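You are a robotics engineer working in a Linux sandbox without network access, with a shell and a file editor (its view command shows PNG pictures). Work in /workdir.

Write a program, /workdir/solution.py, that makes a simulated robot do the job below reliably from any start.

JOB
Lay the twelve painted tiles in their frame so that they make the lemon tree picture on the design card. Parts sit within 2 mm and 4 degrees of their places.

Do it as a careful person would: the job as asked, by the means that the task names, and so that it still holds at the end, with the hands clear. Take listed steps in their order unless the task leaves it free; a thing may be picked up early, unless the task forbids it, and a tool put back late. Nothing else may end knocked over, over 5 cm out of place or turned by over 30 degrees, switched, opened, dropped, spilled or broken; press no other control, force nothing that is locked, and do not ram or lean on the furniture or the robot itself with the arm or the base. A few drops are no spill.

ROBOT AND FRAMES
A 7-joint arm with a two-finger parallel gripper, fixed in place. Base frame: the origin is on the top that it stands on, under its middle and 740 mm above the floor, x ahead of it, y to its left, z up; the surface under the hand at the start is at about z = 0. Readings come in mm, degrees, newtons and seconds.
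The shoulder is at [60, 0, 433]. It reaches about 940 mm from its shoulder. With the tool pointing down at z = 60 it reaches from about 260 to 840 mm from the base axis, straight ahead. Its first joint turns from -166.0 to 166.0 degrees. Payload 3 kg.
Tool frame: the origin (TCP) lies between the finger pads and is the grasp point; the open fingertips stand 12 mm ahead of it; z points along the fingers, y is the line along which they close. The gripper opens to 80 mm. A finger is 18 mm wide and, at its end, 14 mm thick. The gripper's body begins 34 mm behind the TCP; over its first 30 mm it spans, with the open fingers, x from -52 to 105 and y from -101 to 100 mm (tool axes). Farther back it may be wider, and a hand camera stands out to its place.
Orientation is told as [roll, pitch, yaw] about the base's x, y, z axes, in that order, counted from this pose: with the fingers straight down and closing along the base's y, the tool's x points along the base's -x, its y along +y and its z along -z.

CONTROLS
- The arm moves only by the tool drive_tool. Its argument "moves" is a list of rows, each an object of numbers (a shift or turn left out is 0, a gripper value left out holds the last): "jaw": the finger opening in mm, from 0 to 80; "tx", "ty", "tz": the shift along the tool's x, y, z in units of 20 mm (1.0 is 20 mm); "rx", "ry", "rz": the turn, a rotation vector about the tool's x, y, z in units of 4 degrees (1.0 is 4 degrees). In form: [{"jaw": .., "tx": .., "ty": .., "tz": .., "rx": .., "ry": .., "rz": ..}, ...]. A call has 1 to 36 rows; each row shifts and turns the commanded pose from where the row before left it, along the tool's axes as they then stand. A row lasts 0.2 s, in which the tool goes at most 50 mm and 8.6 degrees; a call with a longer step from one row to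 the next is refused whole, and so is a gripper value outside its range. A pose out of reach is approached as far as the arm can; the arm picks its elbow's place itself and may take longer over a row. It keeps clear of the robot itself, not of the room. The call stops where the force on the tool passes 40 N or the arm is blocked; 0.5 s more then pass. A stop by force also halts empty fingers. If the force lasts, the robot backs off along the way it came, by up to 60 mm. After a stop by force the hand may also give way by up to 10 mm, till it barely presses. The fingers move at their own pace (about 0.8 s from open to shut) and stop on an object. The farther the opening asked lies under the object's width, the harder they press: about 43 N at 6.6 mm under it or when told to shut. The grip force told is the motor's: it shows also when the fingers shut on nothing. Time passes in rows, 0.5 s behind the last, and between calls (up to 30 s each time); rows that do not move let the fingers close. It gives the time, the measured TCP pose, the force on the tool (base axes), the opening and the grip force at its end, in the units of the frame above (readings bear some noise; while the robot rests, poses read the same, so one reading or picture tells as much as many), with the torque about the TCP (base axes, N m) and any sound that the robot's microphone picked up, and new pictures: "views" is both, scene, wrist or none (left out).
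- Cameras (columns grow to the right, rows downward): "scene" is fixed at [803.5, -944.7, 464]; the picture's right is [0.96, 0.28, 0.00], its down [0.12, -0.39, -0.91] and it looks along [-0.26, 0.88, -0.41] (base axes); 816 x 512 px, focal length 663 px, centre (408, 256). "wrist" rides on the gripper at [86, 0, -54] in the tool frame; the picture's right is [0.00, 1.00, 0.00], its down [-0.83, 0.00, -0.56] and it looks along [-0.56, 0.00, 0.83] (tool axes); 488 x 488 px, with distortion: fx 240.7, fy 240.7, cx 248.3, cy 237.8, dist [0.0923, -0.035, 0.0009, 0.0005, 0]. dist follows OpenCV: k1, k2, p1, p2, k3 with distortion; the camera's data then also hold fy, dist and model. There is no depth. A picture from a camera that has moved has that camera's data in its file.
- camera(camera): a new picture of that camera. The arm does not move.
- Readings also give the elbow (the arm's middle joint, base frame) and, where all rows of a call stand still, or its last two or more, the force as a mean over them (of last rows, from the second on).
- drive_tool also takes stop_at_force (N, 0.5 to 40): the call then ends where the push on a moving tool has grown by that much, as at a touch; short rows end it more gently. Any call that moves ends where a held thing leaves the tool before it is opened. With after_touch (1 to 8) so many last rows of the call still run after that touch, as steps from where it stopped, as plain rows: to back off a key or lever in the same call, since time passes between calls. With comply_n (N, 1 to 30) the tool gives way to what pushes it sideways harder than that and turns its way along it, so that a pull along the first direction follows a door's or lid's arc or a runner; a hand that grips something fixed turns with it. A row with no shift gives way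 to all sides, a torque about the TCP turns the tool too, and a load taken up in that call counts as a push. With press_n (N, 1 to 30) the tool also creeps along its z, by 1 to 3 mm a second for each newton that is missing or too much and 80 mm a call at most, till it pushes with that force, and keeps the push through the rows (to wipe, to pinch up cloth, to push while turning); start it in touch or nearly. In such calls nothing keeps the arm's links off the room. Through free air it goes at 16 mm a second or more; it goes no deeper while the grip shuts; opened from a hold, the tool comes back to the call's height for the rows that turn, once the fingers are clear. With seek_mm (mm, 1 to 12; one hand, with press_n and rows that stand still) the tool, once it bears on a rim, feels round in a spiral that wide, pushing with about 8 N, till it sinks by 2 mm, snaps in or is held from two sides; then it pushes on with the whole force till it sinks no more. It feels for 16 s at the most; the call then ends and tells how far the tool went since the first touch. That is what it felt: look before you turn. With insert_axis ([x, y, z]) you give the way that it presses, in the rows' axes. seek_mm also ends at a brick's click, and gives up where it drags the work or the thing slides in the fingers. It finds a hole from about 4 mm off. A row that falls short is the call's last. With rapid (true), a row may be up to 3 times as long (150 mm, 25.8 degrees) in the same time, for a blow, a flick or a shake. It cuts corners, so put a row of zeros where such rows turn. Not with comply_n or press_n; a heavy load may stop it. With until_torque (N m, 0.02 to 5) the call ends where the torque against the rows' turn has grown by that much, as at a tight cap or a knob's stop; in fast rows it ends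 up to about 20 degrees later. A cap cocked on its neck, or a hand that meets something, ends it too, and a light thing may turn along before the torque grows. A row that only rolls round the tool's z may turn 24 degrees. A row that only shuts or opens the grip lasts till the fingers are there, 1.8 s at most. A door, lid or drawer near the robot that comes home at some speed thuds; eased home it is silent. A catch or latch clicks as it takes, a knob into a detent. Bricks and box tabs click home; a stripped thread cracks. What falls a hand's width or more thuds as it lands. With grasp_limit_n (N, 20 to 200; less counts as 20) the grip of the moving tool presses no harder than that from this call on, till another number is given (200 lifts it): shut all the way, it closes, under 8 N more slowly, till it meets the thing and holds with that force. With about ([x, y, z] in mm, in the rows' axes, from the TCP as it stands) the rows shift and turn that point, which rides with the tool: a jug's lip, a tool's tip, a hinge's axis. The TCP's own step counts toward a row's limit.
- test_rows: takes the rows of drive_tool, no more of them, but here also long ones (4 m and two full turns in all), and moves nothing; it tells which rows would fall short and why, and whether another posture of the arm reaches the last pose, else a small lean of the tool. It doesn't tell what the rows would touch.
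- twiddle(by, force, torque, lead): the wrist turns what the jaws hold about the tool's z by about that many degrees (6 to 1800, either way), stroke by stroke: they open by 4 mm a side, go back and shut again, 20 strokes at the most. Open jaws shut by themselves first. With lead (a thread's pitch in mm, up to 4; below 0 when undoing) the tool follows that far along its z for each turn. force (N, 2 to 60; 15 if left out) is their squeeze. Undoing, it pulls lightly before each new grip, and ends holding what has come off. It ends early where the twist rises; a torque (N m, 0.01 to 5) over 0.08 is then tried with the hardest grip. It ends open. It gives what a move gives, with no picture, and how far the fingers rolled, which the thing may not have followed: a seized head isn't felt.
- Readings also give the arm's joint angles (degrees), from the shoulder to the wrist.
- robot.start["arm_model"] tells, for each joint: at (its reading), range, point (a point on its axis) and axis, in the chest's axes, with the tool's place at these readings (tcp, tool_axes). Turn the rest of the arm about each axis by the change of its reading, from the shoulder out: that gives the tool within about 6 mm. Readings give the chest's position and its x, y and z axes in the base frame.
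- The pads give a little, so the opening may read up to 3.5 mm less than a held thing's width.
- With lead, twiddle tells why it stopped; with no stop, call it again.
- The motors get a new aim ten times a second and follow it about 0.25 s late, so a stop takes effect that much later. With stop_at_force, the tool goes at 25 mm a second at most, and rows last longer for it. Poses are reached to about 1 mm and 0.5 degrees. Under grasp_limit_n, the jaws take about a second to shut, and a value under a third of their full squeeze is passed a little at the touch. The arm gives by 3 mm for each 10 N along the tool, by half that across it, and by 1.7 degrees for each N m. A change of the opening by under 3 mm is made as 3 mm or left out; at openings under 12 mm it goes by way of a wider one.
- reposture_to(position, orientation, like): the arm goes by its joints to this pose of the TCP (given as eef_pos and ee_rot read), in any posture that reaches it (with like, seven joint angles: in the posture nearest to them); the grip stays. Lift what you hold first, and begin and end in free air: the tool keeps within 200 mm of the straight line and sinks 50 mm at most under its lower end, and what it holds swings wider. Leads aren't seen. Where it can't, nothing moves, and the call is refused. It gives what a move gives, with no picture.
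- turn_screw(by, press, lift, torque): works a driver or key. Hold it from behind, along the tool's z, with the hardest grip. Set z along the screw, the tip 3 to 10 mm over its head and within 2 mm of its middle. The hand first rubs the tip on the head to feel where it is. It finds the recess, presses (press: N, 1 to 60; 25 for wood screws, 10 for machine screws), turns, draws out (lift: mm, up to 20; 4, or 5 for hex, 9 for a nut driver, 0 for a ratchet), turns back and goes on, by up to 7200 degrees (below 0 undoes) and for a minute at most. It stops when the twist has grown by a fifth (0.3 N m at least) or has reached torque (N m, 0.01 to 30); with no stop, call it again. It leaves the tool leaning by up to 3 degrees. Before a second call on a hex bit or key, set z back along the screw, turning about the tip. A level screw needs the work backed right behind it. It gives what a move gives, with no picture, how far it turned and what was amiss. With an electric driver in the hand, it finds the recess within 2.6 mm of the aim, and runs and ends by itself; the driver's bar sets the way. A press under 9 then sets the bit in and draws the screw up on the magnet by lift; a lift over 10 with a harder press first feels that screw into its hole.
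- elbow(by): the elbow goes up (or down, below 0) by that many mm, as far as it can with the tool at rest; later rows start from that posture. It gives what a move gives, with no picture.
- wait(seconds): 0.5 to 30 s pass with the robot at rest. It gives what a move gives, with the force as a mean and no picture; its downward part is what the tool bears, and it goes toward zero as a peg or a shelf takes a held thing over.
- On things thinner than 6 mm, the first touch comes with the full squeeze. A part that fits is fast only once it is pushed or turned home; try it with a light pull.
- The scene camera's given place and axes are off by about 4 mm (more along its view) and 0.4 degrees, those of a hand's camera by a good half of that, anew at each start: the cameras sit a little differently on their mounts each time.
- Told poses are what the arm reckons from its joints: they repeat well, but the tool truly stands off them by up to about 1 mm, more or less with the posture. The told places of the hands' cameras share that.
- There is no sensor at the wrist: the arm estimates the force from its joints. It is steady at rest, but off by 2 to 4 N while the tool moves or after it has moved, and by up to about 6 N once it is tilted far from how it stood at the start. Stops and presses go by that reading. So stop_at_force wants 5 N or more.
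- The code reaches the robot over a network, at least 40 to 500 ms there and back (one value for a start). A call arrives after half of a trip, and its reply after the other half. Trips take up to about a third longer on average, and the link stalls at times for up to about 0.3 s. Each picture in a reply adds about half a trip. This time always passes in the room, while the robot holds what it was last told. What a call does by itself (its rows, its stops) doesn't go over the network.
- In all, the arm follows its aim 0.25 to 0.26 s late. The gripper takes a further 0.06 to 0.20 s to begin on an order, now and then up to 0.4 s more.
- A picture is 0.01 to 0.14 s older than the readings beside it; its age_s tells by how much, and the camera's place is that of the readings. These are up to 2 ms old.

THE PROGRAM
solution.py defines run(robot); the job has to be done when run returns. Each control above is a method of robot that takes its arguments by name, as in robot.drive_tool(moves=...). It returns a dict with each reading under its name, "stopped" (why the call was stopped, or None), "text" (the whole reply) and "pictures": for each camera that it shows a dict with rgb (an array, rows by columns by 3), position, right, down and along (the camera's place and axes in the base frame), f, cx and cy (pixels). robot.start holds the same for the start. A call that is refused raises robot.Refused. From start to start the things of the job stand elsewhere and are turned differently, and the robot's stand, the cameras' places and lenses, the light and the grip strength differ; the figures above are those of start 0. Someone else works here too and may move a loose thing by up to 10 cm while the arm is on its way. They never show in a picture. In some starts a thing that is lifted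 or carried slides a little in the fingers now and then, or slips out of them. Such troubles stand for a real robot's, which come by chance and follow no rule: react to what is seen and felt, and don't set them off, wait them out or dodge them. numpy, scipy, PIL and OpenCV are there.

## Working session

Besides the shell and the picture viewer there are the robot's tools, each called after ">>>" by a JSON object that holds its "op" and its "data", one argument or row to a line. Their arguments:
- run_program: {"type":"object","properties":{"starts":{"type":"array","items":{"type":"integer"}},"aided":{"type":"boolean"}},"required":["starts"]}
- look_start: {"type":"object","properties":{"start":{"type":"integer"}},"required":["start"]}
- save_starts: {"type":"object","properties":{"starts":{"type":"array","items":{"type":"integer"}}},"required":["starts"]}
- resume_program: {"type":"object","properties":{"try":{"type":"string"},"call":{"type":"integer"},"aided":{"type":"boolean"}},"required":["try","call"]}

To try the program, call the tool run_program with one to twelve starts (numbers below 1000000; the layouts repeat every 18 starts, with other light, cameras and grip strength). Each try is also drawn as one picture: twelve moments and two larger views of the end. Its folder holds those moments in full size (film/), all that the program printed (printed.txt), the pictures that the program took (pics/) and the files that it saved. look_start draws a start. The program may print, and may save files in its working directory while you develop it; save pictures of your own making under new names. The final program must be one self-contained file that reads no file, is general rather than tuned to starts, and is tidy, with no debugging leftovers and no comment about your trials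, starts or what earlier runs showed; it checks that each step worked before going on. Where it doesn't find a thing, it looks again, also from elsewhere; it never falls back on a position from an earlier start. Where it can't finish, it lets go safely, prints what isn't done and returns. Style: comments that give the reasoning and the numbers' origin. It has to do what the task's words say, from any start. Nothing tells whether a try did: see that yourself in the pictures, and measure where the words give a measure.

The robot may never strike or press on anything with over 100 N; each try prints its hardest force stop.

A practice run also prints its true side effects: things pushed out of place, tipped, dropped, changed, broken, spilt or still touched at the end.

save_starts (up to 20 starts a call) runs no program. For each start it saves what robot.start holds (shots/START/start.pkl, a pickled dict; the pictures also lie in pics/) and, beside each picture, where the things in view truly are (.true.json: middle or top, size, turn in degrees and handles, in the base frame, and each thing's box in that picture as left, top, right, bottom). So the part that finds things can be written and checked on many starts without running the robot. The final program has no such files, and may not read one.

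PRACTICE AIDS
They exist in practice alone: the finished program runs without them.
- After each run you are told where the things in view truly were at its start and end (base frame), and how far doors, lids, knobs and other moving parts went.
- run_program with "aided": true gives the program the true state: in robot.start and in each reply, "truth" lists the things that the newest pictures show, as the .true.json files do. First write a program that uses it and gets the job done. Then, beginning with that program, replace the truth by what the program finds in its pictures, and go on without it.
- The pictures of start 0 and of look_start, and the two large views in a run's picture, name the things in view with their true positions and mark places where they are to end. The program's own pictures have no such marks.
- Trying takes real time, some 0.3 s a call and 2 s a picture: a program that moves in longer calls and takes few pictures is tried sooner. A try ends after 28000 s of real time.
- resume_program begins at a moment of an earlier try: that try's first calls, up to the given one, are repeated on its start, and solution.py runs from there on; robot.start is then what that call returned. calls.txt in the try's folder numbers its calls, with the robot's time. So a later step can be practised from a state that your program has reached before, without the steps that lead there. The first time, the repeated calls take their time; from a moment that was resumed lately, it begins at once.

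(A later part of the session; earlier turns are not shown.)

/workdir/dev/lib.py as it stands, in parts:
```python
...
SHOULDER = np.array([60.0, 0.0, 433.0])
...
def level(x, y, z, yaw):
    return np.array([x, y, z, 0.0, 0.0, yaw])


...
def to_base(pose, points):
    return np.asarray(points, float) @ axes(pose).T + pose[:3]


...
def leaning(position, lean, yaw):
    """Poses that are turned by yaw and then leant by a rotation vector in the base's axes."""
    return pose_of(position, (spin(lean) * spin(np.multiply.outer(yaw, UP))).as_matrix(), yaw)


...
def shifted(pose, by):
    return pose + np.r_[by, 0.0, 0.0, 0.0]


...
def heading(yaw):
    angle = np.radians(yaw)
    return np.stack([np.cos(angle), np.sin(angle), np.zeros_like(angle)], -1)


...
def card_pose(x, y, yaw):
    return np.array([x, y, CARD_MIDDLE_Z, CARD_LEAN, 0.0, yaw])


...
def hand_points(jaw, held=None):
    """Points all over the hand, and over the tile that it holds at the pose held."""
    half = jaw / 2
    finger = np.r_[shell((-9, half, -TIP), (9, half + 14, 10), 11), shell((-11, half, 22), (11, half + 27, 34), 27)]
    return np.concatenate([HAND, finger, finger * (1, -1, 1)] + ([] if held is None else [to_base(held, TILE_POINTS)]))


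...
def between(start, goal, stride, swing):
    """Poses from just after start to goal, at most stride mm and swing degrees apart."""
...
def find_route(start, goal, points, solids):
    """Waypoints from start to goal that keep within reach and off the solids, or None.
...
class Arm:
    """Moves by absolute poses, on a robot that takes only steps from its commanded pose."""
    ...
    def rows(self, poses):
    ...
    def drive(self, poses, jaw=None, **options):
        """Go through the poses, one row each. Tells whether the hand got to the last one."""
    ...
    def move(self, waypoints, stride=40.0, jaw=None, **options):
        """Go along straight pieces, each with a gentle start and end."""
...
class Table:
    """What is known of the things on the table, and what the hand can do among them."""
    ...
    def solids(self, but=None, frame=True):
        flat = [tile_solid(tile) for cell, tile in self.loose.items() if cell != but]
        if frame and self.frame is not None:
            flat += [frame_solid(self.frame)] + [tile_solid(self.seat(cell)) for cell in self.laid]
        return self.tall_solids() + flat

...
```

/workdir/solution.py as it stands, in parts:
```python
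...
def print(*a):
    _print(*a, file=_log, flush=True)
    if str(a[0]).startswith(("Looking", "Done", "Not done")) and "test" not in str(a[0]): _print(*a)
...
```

```bash
cd /workdir; cat dev/lg.sh; grep -n -m1 "frame was not found" runs/021_start20/log.txt; N=$(grep -n -m1 "frame was not found" runs/021_start20/log.txt | cut -d: -f1); sed -n "$((N-75)),$((N+3))p" runs/021_start20/log.txt | cut -c1-190; echo; grep -n -B12 -A8 STOP runs/021_start18/log.txt | cut -c1-200
```

```text
#!/bin/sh
# compact log of a run
grep -E "${2:-DROPPED|FLIP|MOVED|turn_one \[\] True|Looking|STOP|REFUSED|inspect|wipe|Done|Not done|Error|Traceback|take \[[0-9]+\] False}" /workdir/runs/$1*/log.txt | sed -E 's/stopped in row [0-9]+: //; s/array//g; s/ +/ /g' | cut -c1-170
277:Looking again: the frame was not found.
    REFUSED [671.4 375.  298.3   0.    0.  180. ]
    REFUSED [669.4 360.4 298.3   0.    0.  165. ]
    REFUSED [663.8 346.8 298.3   0.    0.  150. ]
    REFUSED [654.8 335.2 298.3   0.    0.  135. ]
    REFUSED [643.2 326.2 298.3   0.    0.  120. ]
    REFUSED [629.6 320.6 298.3   0.    0.  105. ]
    REFUSED [615.  318.6 298.3   0.    0.   90. ]
    REFUSED [600.4 320.6 298.3   0.    0.   75. ]
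    REFUSED [586.8 326.2 298.3   0.    0.   60. ]
    REFUSED [575.2 335.2 298.3   0.    0.   45. ]
    REFUSED [279.  393.1 375.    0.    0.  224.2]
    REFUSED [300.4 134.4 298.6   8.7   4.9  90.4]
    REFUSED [334.6 211.  386.4   0.    0.  210. ]
    REFUSED [343.8 188.8 386.4   0.    0.  195. ]
    REFUSED [346.9 165.  386.4   0.    0.  180. ]
    REFUSED [315.4 135.2 296.    9.7   2.3 105.2]
    REFUSED [343.8 141.2 386.4   0.    0.  165. ]
    REFUSED [334.6 119.  386.4   0.    0.  150. ]
    REFUSED [320.  100.  386.4   0.    0.  135. ]
    REFUSED [233.  220.4 297.7  -9.2   4.  -15.3]
    REFUSED [328.9 140.4 293.4  10.   -0.4 120. ]
    REFUSED [297.  191.6 299.5   2.2  19.9  45.4]
    REFUSED [283.5 208.4 299.1  -4.6  19.5  29.2]
    REFUSED [279.  393.1 375.    0.    0.  224.2]
    REFUSED [731.4 105.  298.3   0.    0.  180. ]
    REFUSED [729.4  90.4 298.3   0.    0.  165. ]
    REFUSED [723.8  76.8 298.3   0.    0.  150. ]
    REFUSED [714.8  65.2 298.3   0.    0.  135. ]
    REFUSED [703.2  56.2 298.3   0.    0.  120. ]
    REFUSED [689.6  50.6 298.3   0.    0.  105. ]
    REFUSED [675.   48.6 298.3   0.    0.   90. ]
    REFUSED [660.4  50.6 298.3   0.    0.   75. ]
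    REFUSED [646.8  56.2 298.3   0.    0.   60. ]
    REFUSED [635.2  65.2 298.3   0.    0.   45. ]
    REFUSED [626.2  76.8 298.3   0.    0.   30. ]
    REFUSED [620.6  90.4 298.3   0.    0.   15. ]
    REFUSED [279.  393.1 375.    0.    0.  224.2]
    REFUSED [461.4 465.  298.3   0.    0.  180. ]
    REFUSED [459.4 479.6 298.3   0.    0.  195. ]
    REFUSED [453.8 493.2 298.3   0.    0.  210. ]
    REFUSED [459.4 450.4 298.3   0.    0.  165. ]
    REFUSED [453.8 436.8 298.3   0.    0.  150. ]
    REFUSED [444.8 425.2 298.3   0.    0.  135. ]
    REFUSED [433.2 416.2 298.3   0.    0.  120. ]
    REFUSED [419.6 410.6 298.3   0.    0.  105. ]
    REFUSED [405.  408.6 298.3   0.    0.   90. ]
    REFUSED [390.4 410.6 298.3   0.    0.   75. ]
    REFUSED [376.8 416.2 298.3   0.    0.   60. ]
    REFUSED [365.2 425.2 298.3   0.    0.   45. ]
    REFUSED [279.  393.1 375.    0.    0.  224.2]
    REFUSED [325.9 -67.4 298.9   8.6   5.1  45.4]
    REFUSED [406.9 -15.  386.4   0.    0.  180. ]
    REFUSED [403.8 -38.8 386.4   0.    0.  165. ]
    REFUSED [394.6 -61.  386.4   0.    0.  150. ]
    REFUSED [380.  -80.  386.4   0.    0.  135. ]
    REFUSED [337.  -77.5 296.3   9.7   2.5  60.2]
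    REFUSED [361.  -94.6 386.4   0.    0.  120. ]
    REFUSED [ 338.8 -103.8  386.4    0.     0.   105. ]
    REFUSED [ 315.  -106.9  386.4    0.     0.    90. ]
    REFUSED [338.4  41.1 297.5  -9.3   3.7 -60.3]
    REFUSED [363.8 -22.7 299.6   1.5  19.9   0.3]
    REFUSED [350.3 -83.5 293.7  10.   -0.1  75. ]
    REFUSED [279.  393.1 375.    0.    0.  224.2]
    REFUSED [759.4 299.6 298.3   0.    0.  195. ]
    REFUSED [761.4 285.  298.3   0.    0.  180. ]
    REFUSED [759.4 270.4 298.3   0.    0.  165. ]
    REFUSED [753.8 256.8 298.3   0.    0.  150. ]
    REFUSED [744.8 245.2 298.3   0.    0.  135. ]
    REFUSED [733.2 236.2 298.3   0.    0.  120. ]
    REFUSED [719.6 230.6 298.3   0.    0.  105. ]
    REFUSED [705.  228.6 298.3   0.    0.   90. ]
    REFUSED [690.4 230.6 298.3   0.    0.   75. ]
    REFUSED [676.8 236.2 298.3   0.    0.   60. ]
    REFUSED [665.2 245.2 298.3   0.    0.   45. ]
    REFUSED [656.2 256.8 298.3   0.    0.   30. ]
Looking again: the frame was not found.
    REFUSED [279.  393.1 375.    0.    0.  224.2]
    REFUSED [261.  329.1 298.3   0.    0.  225. ]
    REFUSED [270.  317.5 298.3   0.    0.  210. ]

53-  [129s] take [4] True (53.2, array([  0. ,   0. ,   3.3,   0. ,   0. , 270. ]))
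54-    [132s] look 16 at [ 510.4 -209.9   61.3    0.1    0.1  -43.7] q [-19  38  -4 132  13  11   9]
55-  [132s] find_frame [] True [ 534.1 -111.3   18.4    0.1    0.1   46.4]
56-  [137s] feel [] True ('put_in', 'off', array([-0.2, -0.6,  5.9, -0.1,  0.1,  0. ]), 'held', array([ 0.9,  0.6, -3.2,  0. ,  0. , 90.4]))
57-    [142s] look 17 at [ 472.9 -173.7   76.3   -0.2    0.1  -43.9] q [-17  32  -3 141  14   7  10]
58-  [142s] locate [4] [ 473.7 -174.1   25.6    0.8    1.2   46.4] ('SEAT', array([-0.1,  0.5,  0.4,  0.6,  1.1, -0. ]))
59-    [146s] look 18 at [ 740.5 -214.2   61.5    0.    -0.1   -0.3] q [-18  61   1  79  -2  39 -16]
60-  [146s] locate [8] [ 738.4 -210.7   13.7    0.7    1.4   89. ] 
61-  [150s] feel [] False ('take', 'off', array([ 0.1, -0.4,  0.3,  0. ,  0. , -0.2]), 'held', None)
62-  [153s] take [8] True (53.2, array([  0. ,   0. ,   3.3,   0. ,   0. , 270. ]))
63-    [156s] look 19 at [ 552.4 -249.2   61.1    0.     0.1  -43.4] q [-20  42  -5 121  12  18   8]
64-  [156s] find_frame [] True [ 534.  -111.6   18.5    0.4   -0.1   46.5]
65:    STOP stopped in row 12: the force on the tool passed its limit at 49 N (the read [ 515.1 -214.2   31.9   -0.1    0.1  -43.9] [-0.5, 0.3, 0.5]
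66-  [162s] feel [] True ('put_in', 'off', array([-0.1,  0.2,  5.6, -0.1,  0.1,  0. ]), 'held', array([ 1. ,  0.6, -3.6,  0. ,  0. , 90.5]))
67-    [166s] look 20 at [ 515.7 -214.3   76.4   -0.1    0.1  -43.9] q [-18  36  -5 131  13  13   9]
68-  [166s] locate [8] [ 515.5 -214.3   25.8   -0.     0.    46.2] ('SEAT', array([-0.2,  0.8,  1.2, -0.4,  0.1, -0.3]))
69-    [170s] look 21 at [388.9  30.3  60.4  -0.2   0.2 -78.9] q [  0  32  14 156  42 -11  49]
70-  [170s] locate [9] [386.3  29.5  14.2  -0.5   0.4 281.2] 
71-  [174s] feel [] False ('take', 'off', array([ 0.4, -0.8,  0.1,  0.1, -0.3,  0. ]), 'held', None)
72-  [177s] take [9] True (53.2, array([0. , 0. , 3.3, 0. , 0. , 0. ]))
73-    [183s] look 22 at [ 591.2 -136.2   60.7    0.1   -0.3   46.5] q [-25  43   8 121 -18  17 -48]
--
167-  [458s] take [1] True (53.2, array([ 0. ,  0. ,  3.3,  0. ,  0. , 90. ]))
168-    [464s] look 42 at [435.2 -57.8  61.8   0.2  -0.1 136.1] q [-25  33   4 146 -64   2 -94]
169-  [464s] find_frame [] True [ 533.1 -112.3   18.8   -0.3   -0.1   46.3]
170-  [469s] feel [] True ('put_in', 'off', array([-0.7,  0.6,  4.5,  0. , -0.1, -0. ]), 'held', array([  0.1,   0.7,  -2.9,   0. ,   0. , 269.7]))
171-    [473s] look 43 at [471.5 -92.4  74.7   0.   -0.1 136.6] q [ -38   34   15  142  -54   10 -108]
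172-  [473s] locate [1] [470.4 -92.   24.1  -0.1  -0.4  46.2] ('SEAT', array([ 0.3,  1.3, -1.1,  0.1, -0.3, -0.1]))
173-  [473s] turn_one [] False 
174-  [487s] feel [] True ('slide', 'off', array([ 1.8,  0.4,  6. ,  0.1, -0.1, -0. ]), 'held', None)
175-  [493s] wipe [] None (array([ 57.5, -99.6,   0. ]), array([ 315. , -214.2,   75. ,    1.4,   14.7,  -33.5]), [0.0, 0.7, 1.3])
176-    [498s] look 44 at [ 305.3 -217.5   60.8    0.     0.    52.1] q [-37  32 -12 158 -33 -12 -66]
177-  [498s] locate [6] [ 303.2 -216.9   13.7    0.9    0.4   53. ] 
178-  [502s] feel [] False ('take', 'off', array([ 0. ,  0.2,  0.2,  0. , -0.1,  0. ]), 'held', None)
179:    STOP stopped in row 5: the held thing left the tool; the commanded pose is now t [ 302.9 -216.6   60.9   -0.1    0.    53. ] [-1.7, -0.1, -0.2]
180-Looking again: tile 7 did not come up.
181-    [508s] look 45 at [ 310.9 -203.9  146.8    0.2    0.    59.9] q [-59  10  13 166 -27   5 -80]
182-  [508s] locate [6] [ 302.7 -217.1   13.2    0.8   -0.2   54.8] 
183-  [508s] inspect [6] None (6, {})
184-    [511s] look 46 at [ 274.3 -264.8  298.     0.2    0.    59.9] q [ -71  -25   22  165   14   40 -121]
185-  [511s] find_frame [] True [ 534.6 -111.8   17.8   -0.     0.2   46.3]
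186-    [517s] look 47 at [ 491.4 -388.3  147.4   -0.2    0.    74.7] q [ -64   35   20  119  -23   30 -101]
187-  [517s] locate [-1] [ 484.6 -400.4   11.3   -0.2   -0.7  -34.2] 
188-  [517s] inspect [-1] None (6, {})
189-  [517s] search_tiles [] None [10]
190-    [521s] look 48 at [ 302.2 -218.8   60.5   -0.3    0.    55.1] q [-37  32 -12 159 -31 -12 -71]
191-  [521s] locate [6] [ 302.8 -217.1   13.8    0.5    0.2   54.2] 
192-  [525s] feel [] False ('take', 'off', array([-0.1,  0. , -0.9, -0.1,  0. ,  0.1]), 'held', None)
193-  [529s] take [6] True (52.8, array([0. , 0. , 3.3, 0. , 0. , 0. ]))
194:    STOP stopped in row 10: the held thing left the tool; the commanded pose is now  [510.9 -98.8  60.3   0.1   0.   48.4] [-0.9, -1.2, 0.6]
195-Looking again: a move was stopped.
196-    [535s] look 49 at [521.2 -87.9 146.8   0.    0.2  44.9] q [-22  22   9 142 -12  17 -47]
197-  [535s] locate [6] [ 469.6 -122.3   37.3   -2.6   -0.7   48.4] ASTRAY
198-    [538s] look 50 at [ 470.  -122.8   79.7    0.2    0.    48.4] q [-24  31   3 145 -18   5 -52]
199-  [538s] find_frame [] True [ 533.3 -111.5   18.3   -0.    -0.1   46.2]
200-  [538s] locate [6] [ 470.1 -122.1   37.9   -1.1    0.1   48. ] ASTRAY
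201-  [538s] inspect [6] None (6, {6: array([-80.3,  38.3,  13. ,  -1.1,   0.2,   1.8])})
202-    [542s] look 51 at [ 470.8 -138.9  297.6   -0.3   -0.1   45.2] q [-35  -7  17 149   3  38 -66]
```

View /workdir/runs/021_start20/film.png

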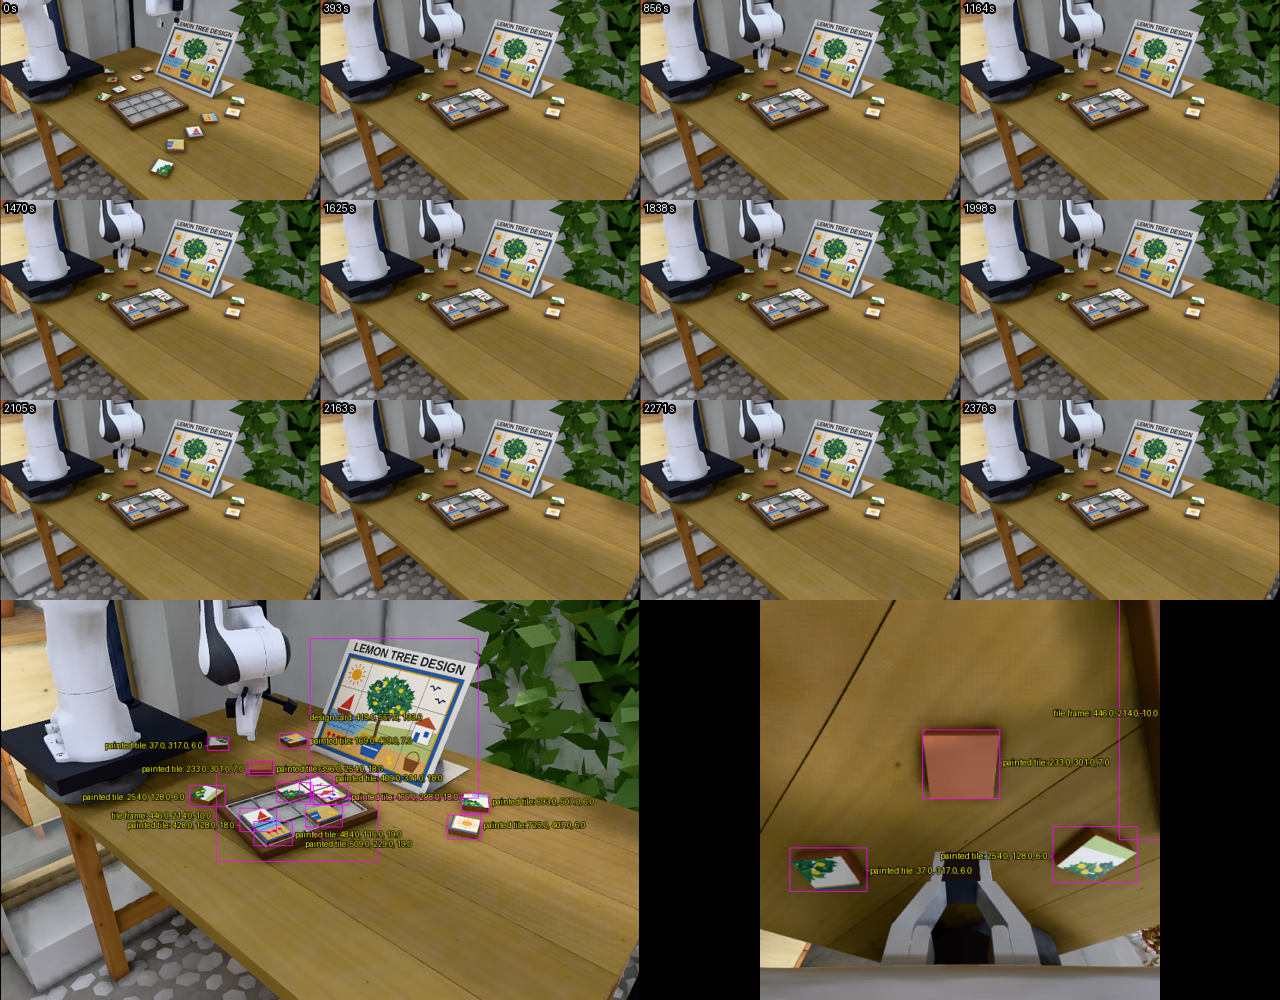

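```bash
cd /workdir; grep -v REFUSED runs/021_start20/log.txt | grep -B14 -m1 "frame was not" | cut -c1-220; grep -n -m3 REFUSED runs/021_start20/log.txt; ls runs/021_start20; grep -n test_rows runs/021_start20/calls.txt | sed -n '30,45p' | cut -c1-200; sed -n 150,175p runs/021_start20/calls.txt | cut -c1-250
```

```text
  FLIPPING 11
  [222s] turn_one [] False 
    [233s] look 27 at [153.1 276.9  62.9   0.    0.1 224.4] q [  91   36  -28  160  -52  -20 -107]
  [233s] locate [-1] [141.3 262.6  13.1   0.1   0.4 133.8] 
  [237s] feel [] False ('take', 'off', array([ 0.1, -0.4, -0.3,  0. ,  0. , -0. ]), 'held', None)
  [240s] take [-1] True (53.3, array([ -0., -18.,   5.,   0.,   0.,  90.]))
  [248s] feel [] True ('put_down', 'off', array([-0.2,  0.6,  3.7,  0. ,  0. ,  0.1]), 'held', array([ 18. ,  -0. ,  -4.8,   0. ,   0. , -90. ]))
  [251s] put_down [] True [230.1 298.7  17.5   0.    0.  224.1]
    [258s] look 28 at [235.3 303.5  61.3   0.1  44.8  44.2] q [ 53  39   3 128   8  57   5]
  [258s] locate [-1] [218.1 287.9  13.1   0.   -0.7 134.1] 
  [262s] feel [] False ('take', 'off', array([-0.2, -0.6, -0.2,  0.1,  0.3,  0.1]), 'held', None)
  [266s] take [-1] True (53.3, array([  0. , -25. ,   3.8,   0. ,  45. , -90. ]))
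  [277s] feel [] True ('put_down', 'off', array([-0.1, -0. ,  4.7, -0.2,  0.2, -0.1]), 'held', array([-15.1,  -0. , -20.2, -45. ,   0. ,  90. ]))
  [281s] put_down [] True [217.2 286.2  52.    0.  -45.  224.1]
Looking again: the frame was not found.
95:    REFUSED [279.  393.1 375.    0.    0.  224.2]
96:    REFUSED [257.  326.1 298.3   0.    0.  225. ]
97:    REFUSED [266.  314.4 298.3   0.    0.  210. ]
calls.txt
film
film.png
log.txt
pics
printed.txt
solution.py
v001.pkl
v002.pkl
v003.pkl
v004.pkl
v005.pkl
v006.pkl
v007.pkl
v008.pkl
v009.pkl
v010.pkl
v011.pkl
v012.pkl
v013.pkl
v014.pkl
v015.pkl
v016.pkl
v017.pkl
v018.pkl
v019.pkl
v020.pkl
v021.pkl
v022.pkl
v023.pkl
v024.pkl
v025.pkl
v026.pkl
v027.pkl
v028.pkl
159:159 289.5 s test_rows
160:160 289.7 s test_rows
161:161 290.0 s test_rows
162:162 290.2 s test_rows
163:163 290.4 s test_rows
164:164 290.7 s test_rows
165:165 290.9 s test_rows
166:166 291.2 s test_rows
167:167 291.4 s test_rows
168:168 291.7 s test_rows
169:169 291.9 s test_rows
171:171 296.4 s test_rows
172:172 296.7 s test_rows
173:173 296.9 s test_rows
174:174 297.2 s test_rows
175:175 297.4 s test_rows
150 273.1 s drive_tool
151 277.2 s drive_tool
152 278.7 s drive_tool
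153 280.6 s drive_tool
154 280.8 s test_rows
155 283.3 s drive_tool
156 288.8 s drive_tool
157 289.0 s test_rows
158 289.2 s test_rows
159 289.5 s test_rows
160 289.7 s test_rows
161 290.0 s test_rows
162 290.2 s test_rows
163 290.4 s test_rows
164 290.7 s test_rows
165 290.9 s test_rows
166 291.2 s test_rows
167 291.4 s test_rows
168 291.7 s test_rows
169 291.9 s test_rows
170 292.1 s camera
171 296.4 s test_rows
172 296.7 s test_rows
173 296.9 s test_rows
174 297.2 s test_rows
175 297.4 s test_rows
```

```bash
cd /workdir; cp dev/lib.py solution.py; cat >> solution.py <<'EOF'

def run(robot):
    np.set_printoptions(precision=1, suppress=True, linewidth=200)
    s = robot.start
    print(s["text"][:900])
    r = robot.drive_tool(moves=[{"tz":0.0}], views="both")
    robot.start = r
    arm = Arm(robot)
    print(arm.pose, arm.joints)
    for d in [(0,0,10),(0,0,60),(0,0,250),(30,30,0),(-20,0,0),(60,60,100)]:
        poses = between(arm.aim, shifted(arm.aim, d), 400., 25.)
        print(d, robot.test_rows(moves=arm.rows(poses))["text"][:600])
    poses = between(arm.aim, level(*arm.aim[:3], arm.aim[5]-60), 400., 25.)
    print(robot.test_rows(moves=arm.rows(poses))["text"][:600])
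EOF
```

```text
(no output)
```

>>> {"op": "resume_program", "data": {
  "try": "021_start20",
  "call": 156
}}

```text
start 20: the program ran to its end; ended at 292 s after 8 calls; force stops 1, the hardest at 70 N; side effects: none; picture: runs/022_start20/film.png
truly, at the start (base frame, mm): tile frame middle [446.0, 214.0, 10.0], turned 77.0 degrees; painted tile middle [725.0, 407.0, 6.0], turned 111.0 degrees; painted tile middle [37.0, 317.0, 6.0], turned 141.0 degrees; painted tile middle [728.0, -1.0, 6.0], turned 110.0 degrees; painted tile middle [245.0, 220.0, 6.0], turned 176.0 degrees; painted tile middle [692.0, 200.0, 6.0], turned 54.0 degrees; painted tile middle [693.0, 507.0, 6.0], turned -149.0 degrees; painted tile middle [254.0, 128.0, 6.0], turned 107.0 degrees; painted tile middle [210.0, 367.0, 6.0], turned 173.0 degrees; painted tile middle [679.0, 314.0, 7.0], turned -41.0 degrees; painted tile middle [169.0, 469.0, 7.0], turned -103.0 degrees; painted tile middle [693.0, 103.0, 7.0], turned 40.0 degrees; painted tile middle [142.0, 263.0, 7.0], turned 134.0 degrees; design card middle [419.0, 557.0, 133.0], turned -1.0 degrees
truly, at the end (base frame, mm): 
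time: 289.4
eef_pos: [220.2, 286.3, 95.4]
ee_rot: [-0.2, 0.7, -135.2]
ft_force: [-2.5, 0.9, 3.3]
moment: [-0.06, -0.17, -0.02]
gripper_width: 0.0
grip_force: 27.1
joint angles: [48.2, 24.8, -2.5, 154.8, -75.5, -1.3, -103.3]
elbow: [201.1, 152.0, 685.0]
joints allow a turn about the tool's z of: [340.0, -110.0]
chest position: [-0.1, -0.1, 433.2]
chest axes: [[1.0, 0.0, 0.0], [0.0, 1.0, 0.0], [0.0, 0.0, 1.0]]
stops so far: 1, the hardest at 70 N
[220.1 286.3  95.3  -0.2   0.7 224.7] [48.3, 24.9, -2.5, 154.8, -75.6, -1.3, -103.1]
(0, 0, 10) every row is in reach
(0, 0, 60) every row is in reach
(0, 0, 250) every row is in reach
(30, 30, 0) every row is in reach
(-20, 0, 0) every row is in reach
(60, 60, 100) every row is in reach
every row is in reach
```

```bash
cd /workdir; grep -n STOP runs/021_start20/log.txt | cut -c1-300; cp dev/lib.py solution.py; cat >> solution.py <<'EOF'

def run(robot):
    np.set_printoptions(precision=1, suppress=True, linewidth=200)
    r = robot.drive_tool(moves=[{"tz":0.0}], views="both")
    robot.start = r
    arm = Arm(robot)
    t = Table(); t.card = card_pose(419.0, 537.0, -1.0)
    arm.aim = np.array([220.1, 286.3, 95.3, 0, 0, 224.1])
    for goal in ([279.,393.1,375,0,0,224.2],[257.,326.1,298.3,0,0,225],[461.4,365,298.3,0,0,180]):
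        route = find_route(arm.aim, np.array(goal), hand_points(80.0), t.solids())
        print(route)
        if route is None: continue
        poses = np.concatenate([between(a, b, 400.0, 25.0) for a, b in zip([arm.aim, *route], route)])
        print(poses)
        print(robot.test_rows(moves=arm.rows(poses))["text"][:800])
EOF
```

```text
41:    STOP stopped in row 10: the force on the tool passed its limit at 40 N (the read [509.3 228.5  32.5   0.1   0.   77. ] [-2.6, -0.2, 1.2]
```

>>> {"op": "resume_program", "data": {
  "try": "021_start20",
  "call": 156
}}

```text
start 20: the program ran to its end; ended at 291 s after 4 calls; force stops 0; side effects: none; picture: runs/023_start20/film.png
truly, at the start (base frame, mm): tile frame middle [446.0, 214.0, 10.0], turned 77.0 degrees; painted tile middle [725.0, 407.0, 6.0], turned 111.0 degrees; painted tile middle [37.0, 317.0, 6.0], turned 141.0 degrees; painted tile middle [728.0, -1.0, 6.0], turned 110.0 degrees; painted tile middle [245.0, 220.0, 6.0], turned 176.0 degrees; painted tile middle [692.0, 200.0, 6.0], turned 54.0 degrees; painted tile middle [693.0, 507.0, 6.0], turned -149.0 degrees; painted tile middle [254.0, 128.0, 6.0], turned 107.0 degrees; painted tile middle [210.0, 367.0, 6.0], turned 173.0 degrees; painted tile middle [679.0, 314.0, 7.0], turned -41.0 degrees; painted tile middle [169.0, 469.0, 7.0], turned -103.0 degrees; painted tile middle [693.0, 103.0, 7.0], turned 40.0 degrees; painted tile middle [142.0, 263.0, 7.0], turned 134.0 degrees; design card middle [419.0, 557.0, 133.0], turned -1.0 degrees
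truly, at the end (base frame, mm): 
[array([279. , 393.1, 375. ,   0. ,   0. , 224.2])]
[[279.  393.1 375.    0.    0.  224.2]]
every row is in reach
[array([257. , 326.1, 298.3,   0. ,   0. , 225. ])]
[[257.  326.1 298.3   0.    0.  225. ]]
every row is in reach
[array([461.4, 365. , 298.3,   0. ,   0. , 180. ])]
[[340.8 325.6 196.8   0.    0.  202.1]
 [461.4 365.  298.3   0.    0.  180. ]]
every row is in reach
```

```bash
cd /workdir; ls runs/021_start20/film runs/021_start20/pics | head -80 | tr '\n' ' '; ls runs/022_start20/pics runs/022_start20/film; for f in $(ls runs/021_start20/film/*wrist*.json 2>/dev/null| tail -1); do cat $f; done
```

```text
runs/021_start20/film: 00_0s.png 01_393s.png 02_856s.png 03_1164s.png 04_1470s.png 05_1625s.png 06_1838s.png 07_1998s.png 08_2105s.png 09_2163s.png 10_2271s.png 11_2376s.png  runs/021_start20/pics: 000_scene.json 000_scene.png 000_wrist.json 000_wrist.png 003_wrist.json 003_wrist.png 007_wrist.json 007_wrist.png 008_scene.json 008_scene.png 012_wrist.json 012_wrist.png 016_wrist.json 016_wrist.png 020_wrist.json 020_wrist.png 024_wrist.json 024_wrist.png 027_wrist.json 027_wrist.png 031_wrist.json 031_wrist.png 043_wrist.json 043_wrist.png 052_wrist.json 052_wrist.png 059_wrist.json 059_wrist.png 060_scene.json 060_scene.png 063_wrist.json 063_wrist.png 072_wrist.json 072_wrist.png 078_wrist.json 078_wrist.png 080_scene.json 080_scene.png 083_wrist.json 083_wrist.png 092_wrist.json 092_wrist.png 098_wrist.json 098_wrist.png 099_scene.json 099_scene.png 102_wrist.json 102_wrist.png 110_wrist.json 110_wrist.png 1116_scene.json 1116_scene.png 1130_scene.json 1130_scene.png 116_wrist.json 116_wrist.png 118_scene.json 118_scene.png 121_wrist.json 121_wrist.png 129_wrist.json 129_wrist.png 1301_scene.json 1301_scene.png 1315_scene.json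 runs/022_start20/film:
00_0s.png
01_25s.png
02_50s.png
03_67s.png
04_84s.png
05_101s.png
06_128s.png
07_151s.png
08_178s.png
09_213s.png
10_273s.png
11_292s.png

runs/022_start20/pics:
192_scene.json
192_scene.png
192_wrist.json
192_wrist.png
```

View /workdir/runs/022_start20/film.png

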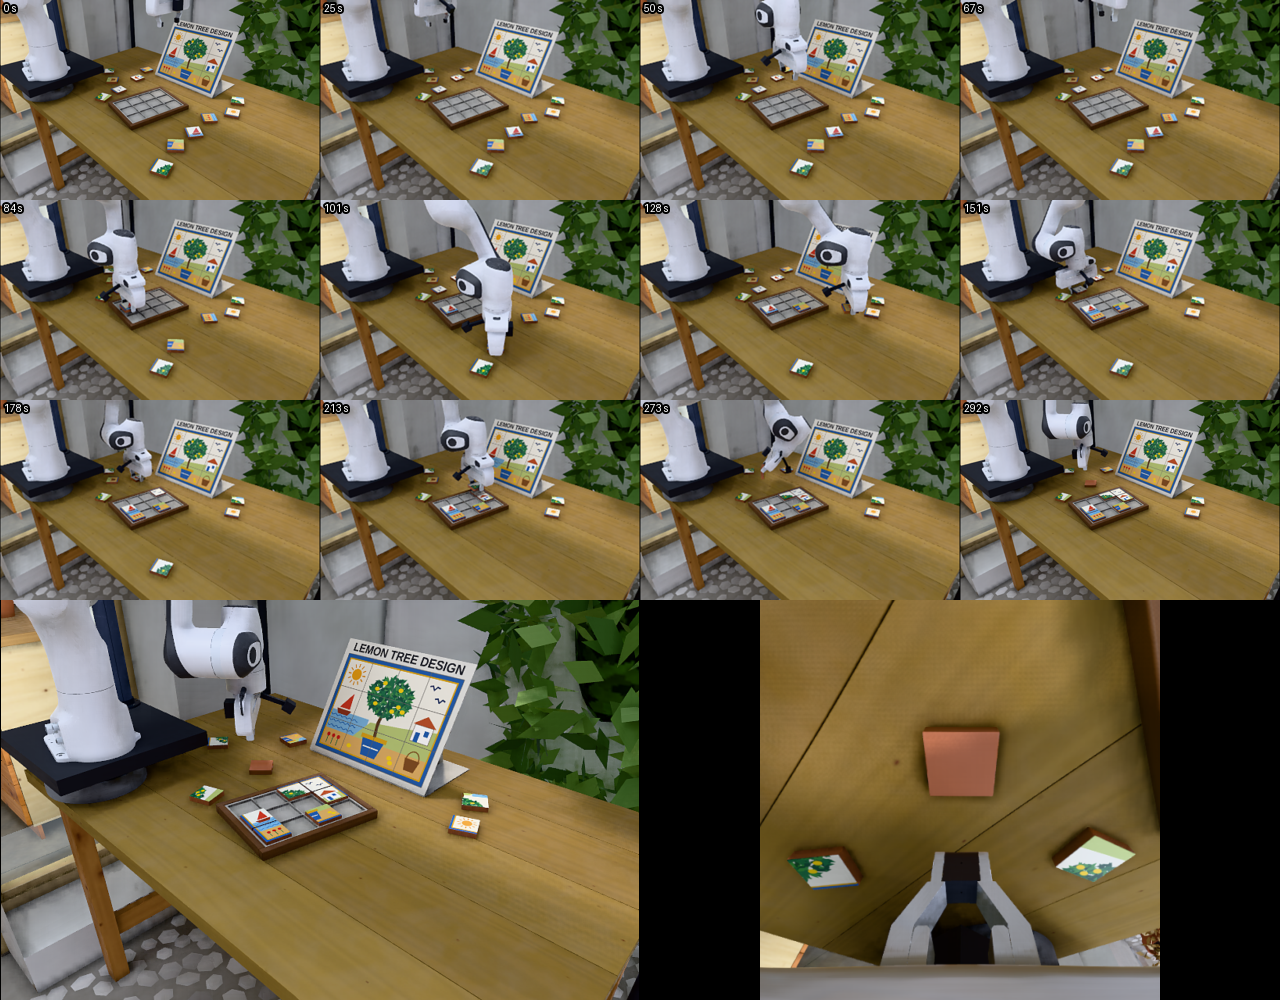

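```bash
cd /workdir; grep -rh "passed its limit" runs/*/printed.txt runs/*/log.txt | cut -c1-330 | sort | uniq | head -40; grep -c . runs/*/log.txt | tr '\n' ' '; sed -n 36,43p runs/021_start20/log.txt; sed -n 48,62p runs/021_start20/calls.txt
```

```text
    STOP stopped in row 10: the force on the tool passed its limit at 40 N (the read [373.  -28.7  19.2   0.3  -0.1   7.6] [0.5, 0.6, 1.8]
    STOP stopped in row 10: the force on the tool passed its limit at 40 N (the read [410.6 131.4  19.8  -0.1  -0.1 131.7] [-2.0, 0.6, 2.1]
    STOP stopped in row 10: the force on the tool passed its limit at 40 N (the read [509.3 228.5  32.5   0.1   0.   77. ] [-2.6, -0.2, 1.2]
    STOP stopped in row 12: the force on the tool passed its limit at 49 N (the read [ 515.1 -214.2   31.9   -0.1    0.1  -43.9] [-0.5, 0.3, 0.5]
    STOP stopped in row 1: the force on the tool passed its limit at 40 N (the readings are from after the stop); the commanded pose is now the measured one [ 586.9 -146.6   37.7   -1.2    1.9  -46.5] [-0.7, 0.3, 2.8]
    STOP stopped in row 1: the force on the tool passed its limit at 40 N (the readings are from after the stop); the commanded pose is now the measured one [ 613.  -140.2   37.3    0.     0.  -104.1] [-1.2, 0.3, 4.3]
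    STOP stopped in row 1: the force on the tool passed its limit at 40 N (the readings are from after the stop); the commanded pose is now the measured one [514.6 205.7  24.9   0.   -0.1 114.3] [0.5, 0.1, 1.1]
    STOP stopped in row 6: the force on the tool passed its limit at 40 N (the readi [ 217.8 -349.4   40.5   -0.2    0.1  -65.9] [0.4, 0.8, -0.3]
    STOP stopped in row 7: the force on the tool passed its limit at 40 N (the readings are from after the stop); the commanded pose is now the measured one [ 434.4 -299.4   37.8    0.1    0.     4.7] [0.7, -0.7, -1.4]
    STOP stopped in row 8: the force on the tool passed its limit at 40 N (the readings are from after the stop); the commanded pose is now the measured one [ 493.3 -130.8   30.8   -0.1   -0.1  140.5] [-0.8, -0.6, -0.2]
    STOP stopped in row 9: the force on the tool passed its limit at 40 N (the readings are from after the stop); the commanded pose is now the measured one [558.2 -98.1  38.7   0.   14.6 -41.4] [-0.9, -1.6, 0.9]
reposture 102.6 [ 516.2 -224.3   34.5   -6.6   14.2   63.3] q [ -7  46 -19 128 -30   3 -54] elbow [335.1, -59.0, 598.7] the force on the tool passed its limit at 70 N (the readings are from after the stop); the commanded pose is now the measured one
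runs/019_start18/log.txt:892 runs/020_start18/log.txt:660 runs/020_start19/log.txt:235 runs/021_start18/log.txt:355 runs/021_start20/log.txt:7415 runs/021_start21/log.txt:198   [95s] locate [10] [693.  102.9  13.6  -0.3   0.7  40.5] 
  [100s] feel [] False ('take', 'off', array([-0.4, -0.1,  0. , -0.2, -0.2, -0. ]), 'held', None)
  [103s] take [10] True (53.3, array([0. , 0. , 3.3, 0. , 0. , 0. ]))
    [107s] look 13 at [519.8 278.5  61.4   0.1   0.   77.4] q [ 28  41   3 124  -6  15 -42]
  [107s] find_frame [] True [446.5 213.7  18.2  -0.    0.   77.5]
    STOP stopped in row 10: the force on the tool passed its limit at 40 N (the read [509.3 228.5  32.5   0.1   0.   77. ] [-2.6, -0.2, 1.2]
  [112s] feel [] True ('put_in', 'off', array([ 0.1,  0.3,  6.8,  0.1,  0. , -0.2]), 'held', array([ 1.3,  0.1, -3. ,  0. ,  0. ,  0.3]))
    [116s] look 14 at [509.3 227.8  77.4   0.1   0.   77. ] q [ 23  36   3 132  -8  13 -44]
48 92.1 s test_rows
49 94.6 s drive_tool
50 95.4 s drive_tool
51 96.9 s drive_tool
52 99.6 s drive_tool
53 101.1 s drive_tool
54 103.0 s drive_tool
55 103.3 s test_rows
56 106.1 s drive_tool
57 107.0 s drive_tool
58 109.3 s drive_tool
59 111.9 s drive_tool
60 113.0 s drive_tool
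61 114.8 s drive_tool
62 115.7 s drive_tool
```

```bash
cd /workdir; cp dev/lib.py solution.py; cat >> solution.py <<'EOF'

def run(robot):
    import re
    np.set_printoptions(precision=1, suppress=True, linewidth=200)
    arm = Arm(robot)
    rng = np.random.default_rng(0)
    log = []
    take = arm.take
    def t(reply):
        take(reply); log.append(reply)
    arm.take = t
    # start 20: frame at 446,214 turned 77; tap the rim and the table
    fr = level(446, 214, 0, 77.3)
    for name, spot, z in (("rim", to_base(fr, (-126, 0, 0)), 32.0), ("table", np.array([450., -50, 0]), 12.0)):
        arm.move([level(*spot[:2], 120, 0)], jaw=0.0)
        arm.move([level(*spot[:2], 50, 0)], 10.0)
        for stride in (3.0, 2.0, 1.5, 0.75):
            out = []; zs = []; t0 = log[-1]["time"]
            for i in range(24):
                arm.move([level(*spot[:2], z + 7 + rng.uniform(0, 2), 0)], 10.0)
                arm.drive(between(arm.aim, level(*spot[:2], z - 6, 0), stride, 2.0), stop_at_force=6.0)
                m = re.search(r"limit at (\d+) N", log[-1]["stopped"] or "")
                if m: out.append(int(m.group(1)))
                zs.append(arm.pose[2] - z)
            print(name, stride, out, np.round(np.percentile(zs, [0, 10, 50, 90, 100]), 1), round((log[-1]["time"] - t0) / 24, 1))
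        print(log[-1]["stopped"])
        arm.move([level(*spot[:2], 120, 0)])
EOF
```

```text
(no output)
```

>>> {"op": "run_program", "data": {
  "starts": [20]
}}

```text
start 20: the program ran to its end; ended at 618 s after 390 calls; force stops 26, the hardest at 43 N; side effects: none; picture: runs/024_start20/film.png
truly, at the start (base frame, mm): tile frame middle [446.0, 214.0, 10.0], turned 77.0 degrees; painted tile middle [725.0, 407.0, 6.0], turned 111.0 degrees; painted tile middle [37.0, 317.0, 6.0], turned 141.0 degrees; painted tile middle [728.0, -1.0, 6.0], turned 110.0 degrees; painted tile middle [245.0, 220.0, 6.0], turned 176.0 degrees; painted tile middle [692.0, 200.0, 6.0], turned 54.0 degrees; painted tile middle [693.0, 507.0, 6.0], turned -149.0 degrees; painted tile middle [254.0, 128.0, 6.0], turned 107.0 degrees; painted tile middle [210.0, 367.0, 6.0], turned 173.0 degrees; painted tile middle [679.0, 314.0, 7.0], turned -41.0 degrees; painted tile middle [169.0, 469.0, 7.0], turned -103.0 degrees; painted tile middle [693.0, 103.0, 7.0], turned 40.0 degrees; painted tile middle [142.0, 263.0, 7.0], turned 134.0 degrees; design card middle [419.0, 557.0, 133.0], turned -1.0 degrees
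truly, at the end (base frame, mm): tile frame middle [446.0, 214.0, 10.0], turned 77.0 degrees; painted tile middle [725.0, 407.0, 6.0], turned 111.0 degrees; painted tile middle [37.0, 317.0, 6.0], turned 141.0 degrees; painted tile middle [728.0, -1.0, 6.0], turned 110.0 degrees; painted tile middle [245.0, 220.0, 6.0], turned 176.0 degrees; painted tile middle [692.0, 200.0, 6.0], turned 54.0 degrees; painted tile middle [693.0, 507.0, 6.0], turned -149.0 degrees; painted tile middle [254.0, 128.0, 6.0], turned 107.0 degrees; painted tile middle [210.0, 367.0, 6.0], turned 173.0 degrees; painted tile middle [679.0, 314.0, 7.0], turned -41.0 degrees; painted tile middle [169.0, 469.0, 7.0], turned -103.0 degrees; painted tile middle [693.0, 103.0, 7.0], turned 40.0 degrees; painted tile middle [142.0, 263.0, 7.0], turned 134.0 degrees
rim 3.0 [40, 40, 40, 40, 40, 42, 40] [0.3 0.3 0.5 0.7 1. ] 2.4
rim 2.0 [40, 43] [0.2 0.4 0.5 0.6 0.7] 2.8
rim 1.5 [40, 40, 40] [0.3 0.4 0.4 0.7 0.7] 3.0
rim 0.75 [40, 40, 40, 40, 40, 40] [0.2 0.3 0.4 0.5 0.5] 4.3
stopped in row 14: the force on the tool changed by as much as was asked; the commanded pose now lies on the row's line, as far along as the tool got
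table 3.0 [40, 40, 40, 40, 40, 40] [0.2 0.3 0.4 0.6 0.6] 2.5
table 2.0 [40] [0.2 0.2 0.4 0.5 0.6] 2.8
table 1.5 [] [0.3 0.3 0.4 0.5 0.6] 3.1
table 0.75 [40] [0.2 0.2 0.4 0.5 0.5] 4.4
stopped in row 15: the force on the tool changed by as much as was asked; the commanded pose now lies on the row's line, as far along as the tool got
```

```bash
cd /workdir; cp dev/lib.py solution.py; cat >> solution.py <<'EOF'

def run(robot):
    np.set_printoptions(precision=1, suppress=True, linewidth=200)
    arm = Arm(robot)
    print([j.get("range") for j in robot.start["arm_model"]["joints"]] if "joints" in robot.start["arm_model"] else robot.start["arm_model"])
    b = -20.0
    def at(r, z, yaw, side=0.0): return level(*(SHOULDER + r * heading(b + side))[:2], z, b + yaw)
    def q(tag): print(tag, arm.pose, np.round(arm.joints))
    def test(way):
        poses = np.concatenate([between(a, c, 400.0, 25.0) for a, c in zip([arm.aim, *way], way)])
        return robot.test_rows(moves=arm.rows(poses))["text"][:150].replace("\n", " ")
    arm.move([at(450, 250, 100)]); arm.move([at(328, 100, 164)]); q("start")
    # circle the singular wrist by leaning sideways
    for k in range(3):
        for lean in ((0, 1), (-1, 0), (0, -1), (1, 0)):
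            v = 12 * (lean[0] * heading(b - 90) + lean[1] * heading(b))
            ok = arm.move([leaning(at(328, 100, 164)[:3], v, b + 164)], 8.0); q(f"lean {lean} {ok}")
            if abs(arm.joints[4]) > 140: break
        if abs(arm.joints[4]) > 140: break
    arm.move([at(328, 100, 164)], 8.0); q("upright")
    home = at(450, 375, 164)
    print("home", test([home]))
    for yaw in (224, 104, 44, -16, -76, -130):
        print("yaw", yaw, test([at(328, 100, yaw)]), "|", test([at(328, 100, yaw), at(450, 375, yaw)]))
    for r, z in ((328, 200), (328, 300), (400, 100), (450, 100), (550, 100), (400, 200), (280, 250), (280, 375)):
        print(r, z, test([at(r, z, 164)]))
EOF
```

```text
(no output)
```

>>> {"op": "run_program", "data": {
  "starts": [20]
}}

```text
start 20: the program ran to its end; ended at 28 s after 32 calls; force stops 0; side effects: none; picture: runs/025_start20/film.png
truly, at the start (base frame, mm): tile frame middle [446.0, 214.0, 10.0], turned 77.0 degrees; painted tile middle [725.0, 407.0, 6.0], turned 111.0 degrees; painted tile middle [37.0, 317.0, 6.0], turned 141.0 degrees; painted tile middle [728.0, -1.0, 6.0], turned 110.0 degrees; painted tile middle [245.0, 220.0, 6.0], turned 176.0 degrees; painted tile middle [692.0, 200.0, 6.0], turned 54.0 degrees; painted tile middle [693.0, 507.0, 6.0], turned -149.0 degrees; painted tile middle [254.0, 128.0, 6.0], turned 107.0 degrees; painted tile middle [210.0, 367.0, 6.0], turned 173.0 degrees; painted tile middle [679.0, 314.0, 7.0], turned -41.0 degrees; painted tile middle [169.0, 469.0, 7.0], turned -103.0 degrees; painted tile middle [693.0, 103.0, 7.0], turned 40.0 degrees; painted tile middle [142.0, 263.0, 7.0], turned 134.0 degrees; design card middle [419.0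, 557.0, 133.0], turned -1.0 degrees
truly, at the end (base frame, mm): tile frame middle [446.0, 214.0, 10.0], turned 77.0 degrees; painted tile middle [725.0, 407.0, 6.0], turned 111.0 degrees; painted tile middle [37.0, 317.0, 6.0], turned 141.0 degrees; painted tile middle [728.0, -1.0, 6.0], turned 110.0 degrees; painted tile middle [245.0, 220.0, 6.0], turned 176.0 degrees; painted tile middle [692.0, 200.0, 6.0], turned 54.0 degrees; painted tile middle [693.0, 507.0, 6.0], turned -149.0 degrees; painted tile middle [254.0, 128.0, 6.0], turned 107.0 degrees; painted tile middle [210.0, 367.0, 6.0], turned 173.0 degrees; painted tile middle [679.0, 314.0, 7.0], turned -41.0 degrees; painted tile middle [169.0, 469.0, 7.0], turned -103.0 degrees; painted tile middle [693.0, 103.0, 7.0], turned 40.0 degrees; painted tile middle [142.0, 263.0, 7.0], turned 134.0 degrees
2  -11.3  143.7] [ -52.   23.   23.  156.  -37.   18. -138.]
lean (0, -1) True [ 367.8 -112.1   99.5   11.2    3.2  144.2] [-25.  22.  -3. 155. -78.  11. -94.]
lean (1, 0) True [ 368.2 -111.8   99.9   -3.3   11.3  143.7] [ -46.   26.   14.  147. -141.    5.  -38.]
upright [ 368.3 -112.    99.8    0.1   -0.1  143.9] [  -0.   33.  -31.  141. -119.  -19.  -50.]
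home would fall short: row 1 (row 1: joint 5, 6 at its end (1 is at the shoulder); short by 179.0 mm and 0.0 degrees; another posture of the arm reaches th
yaw 224 every row is in reach | would fall short: row 4 (row 4: joint 5, 6 at its end (1 is at the shoulder); short by 179.0 mm and 0.0 degrees; another posture of the arm reaches th
yaw 104 every row is in reach | would fall short: row 4 (row 4: joint 5, 6 at its end (1 is at the shoulder); short by 179.0 mm and 0.0 degrees; another posture of the arm reaches th
yaw 44 every row is in reach | would fall short: row 6 (row 6: joint 5, 6, 7 at its end (1 is at the shoulder); short by 180.0 mm and 0.0 degrees; another posture of the arm reaches
yaw -16 every row is in reach | would fall short: row 9 (row 9: joint 6, 7 at its end (1 is at the shoulder); short by 277.0 mm and 0.0 degrees; another posture of the arm reaches th
yaw -76 would fall short: row 9, 10 (row 9: joint 6, 7 at its end (1 is at the shoulder); short by 2.0 mm and 24.0 degrees; another posture of the arm reaches | would fall short: row 9, 10 (row 9: joint 6, 7 at its end (1 is at the shoulder); short by 2.0 mm and 24.0 degrees; another posture of the arm reaches
yaw -130 would fall short: row 8, 9, 10 (row 8: joint 6, 7 at its end (1 is at the shoulder); short by 2.0 mm and 6.0 degrees; another posture of the arm reach | would fall short: row 8, 9, 10 (row 8: joint 6, 7 at its end (1 is at the shoulder); short by 2.0 mm and 6.0 degrees; another posture of the arm reach
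328 200 every row is in reach
328 300 would fall short: row 1 (row 1: joint 5, 6 at its end (1 is at the shoulder); short by 60.0 mm and 0.0 degrees; another posture of the arm reaches the
400 100 every row is in reach
450 100 every row is in reach
550 100 would fall short: row 1 (row 1: joint 5, 6 at its end (1 is at the shoulder); short by 68.0 mm and 1.0 degrees; another posture of the arm reaches the
400 200 every row is in reach
280 250 every row is in reach
280 375 would fall short: row 1 (row 1: joint 5, 6 at its end (1 is at the shoulder); short by 126.0 mm and 0.0 degrees; another posture of the arm reaches th
```

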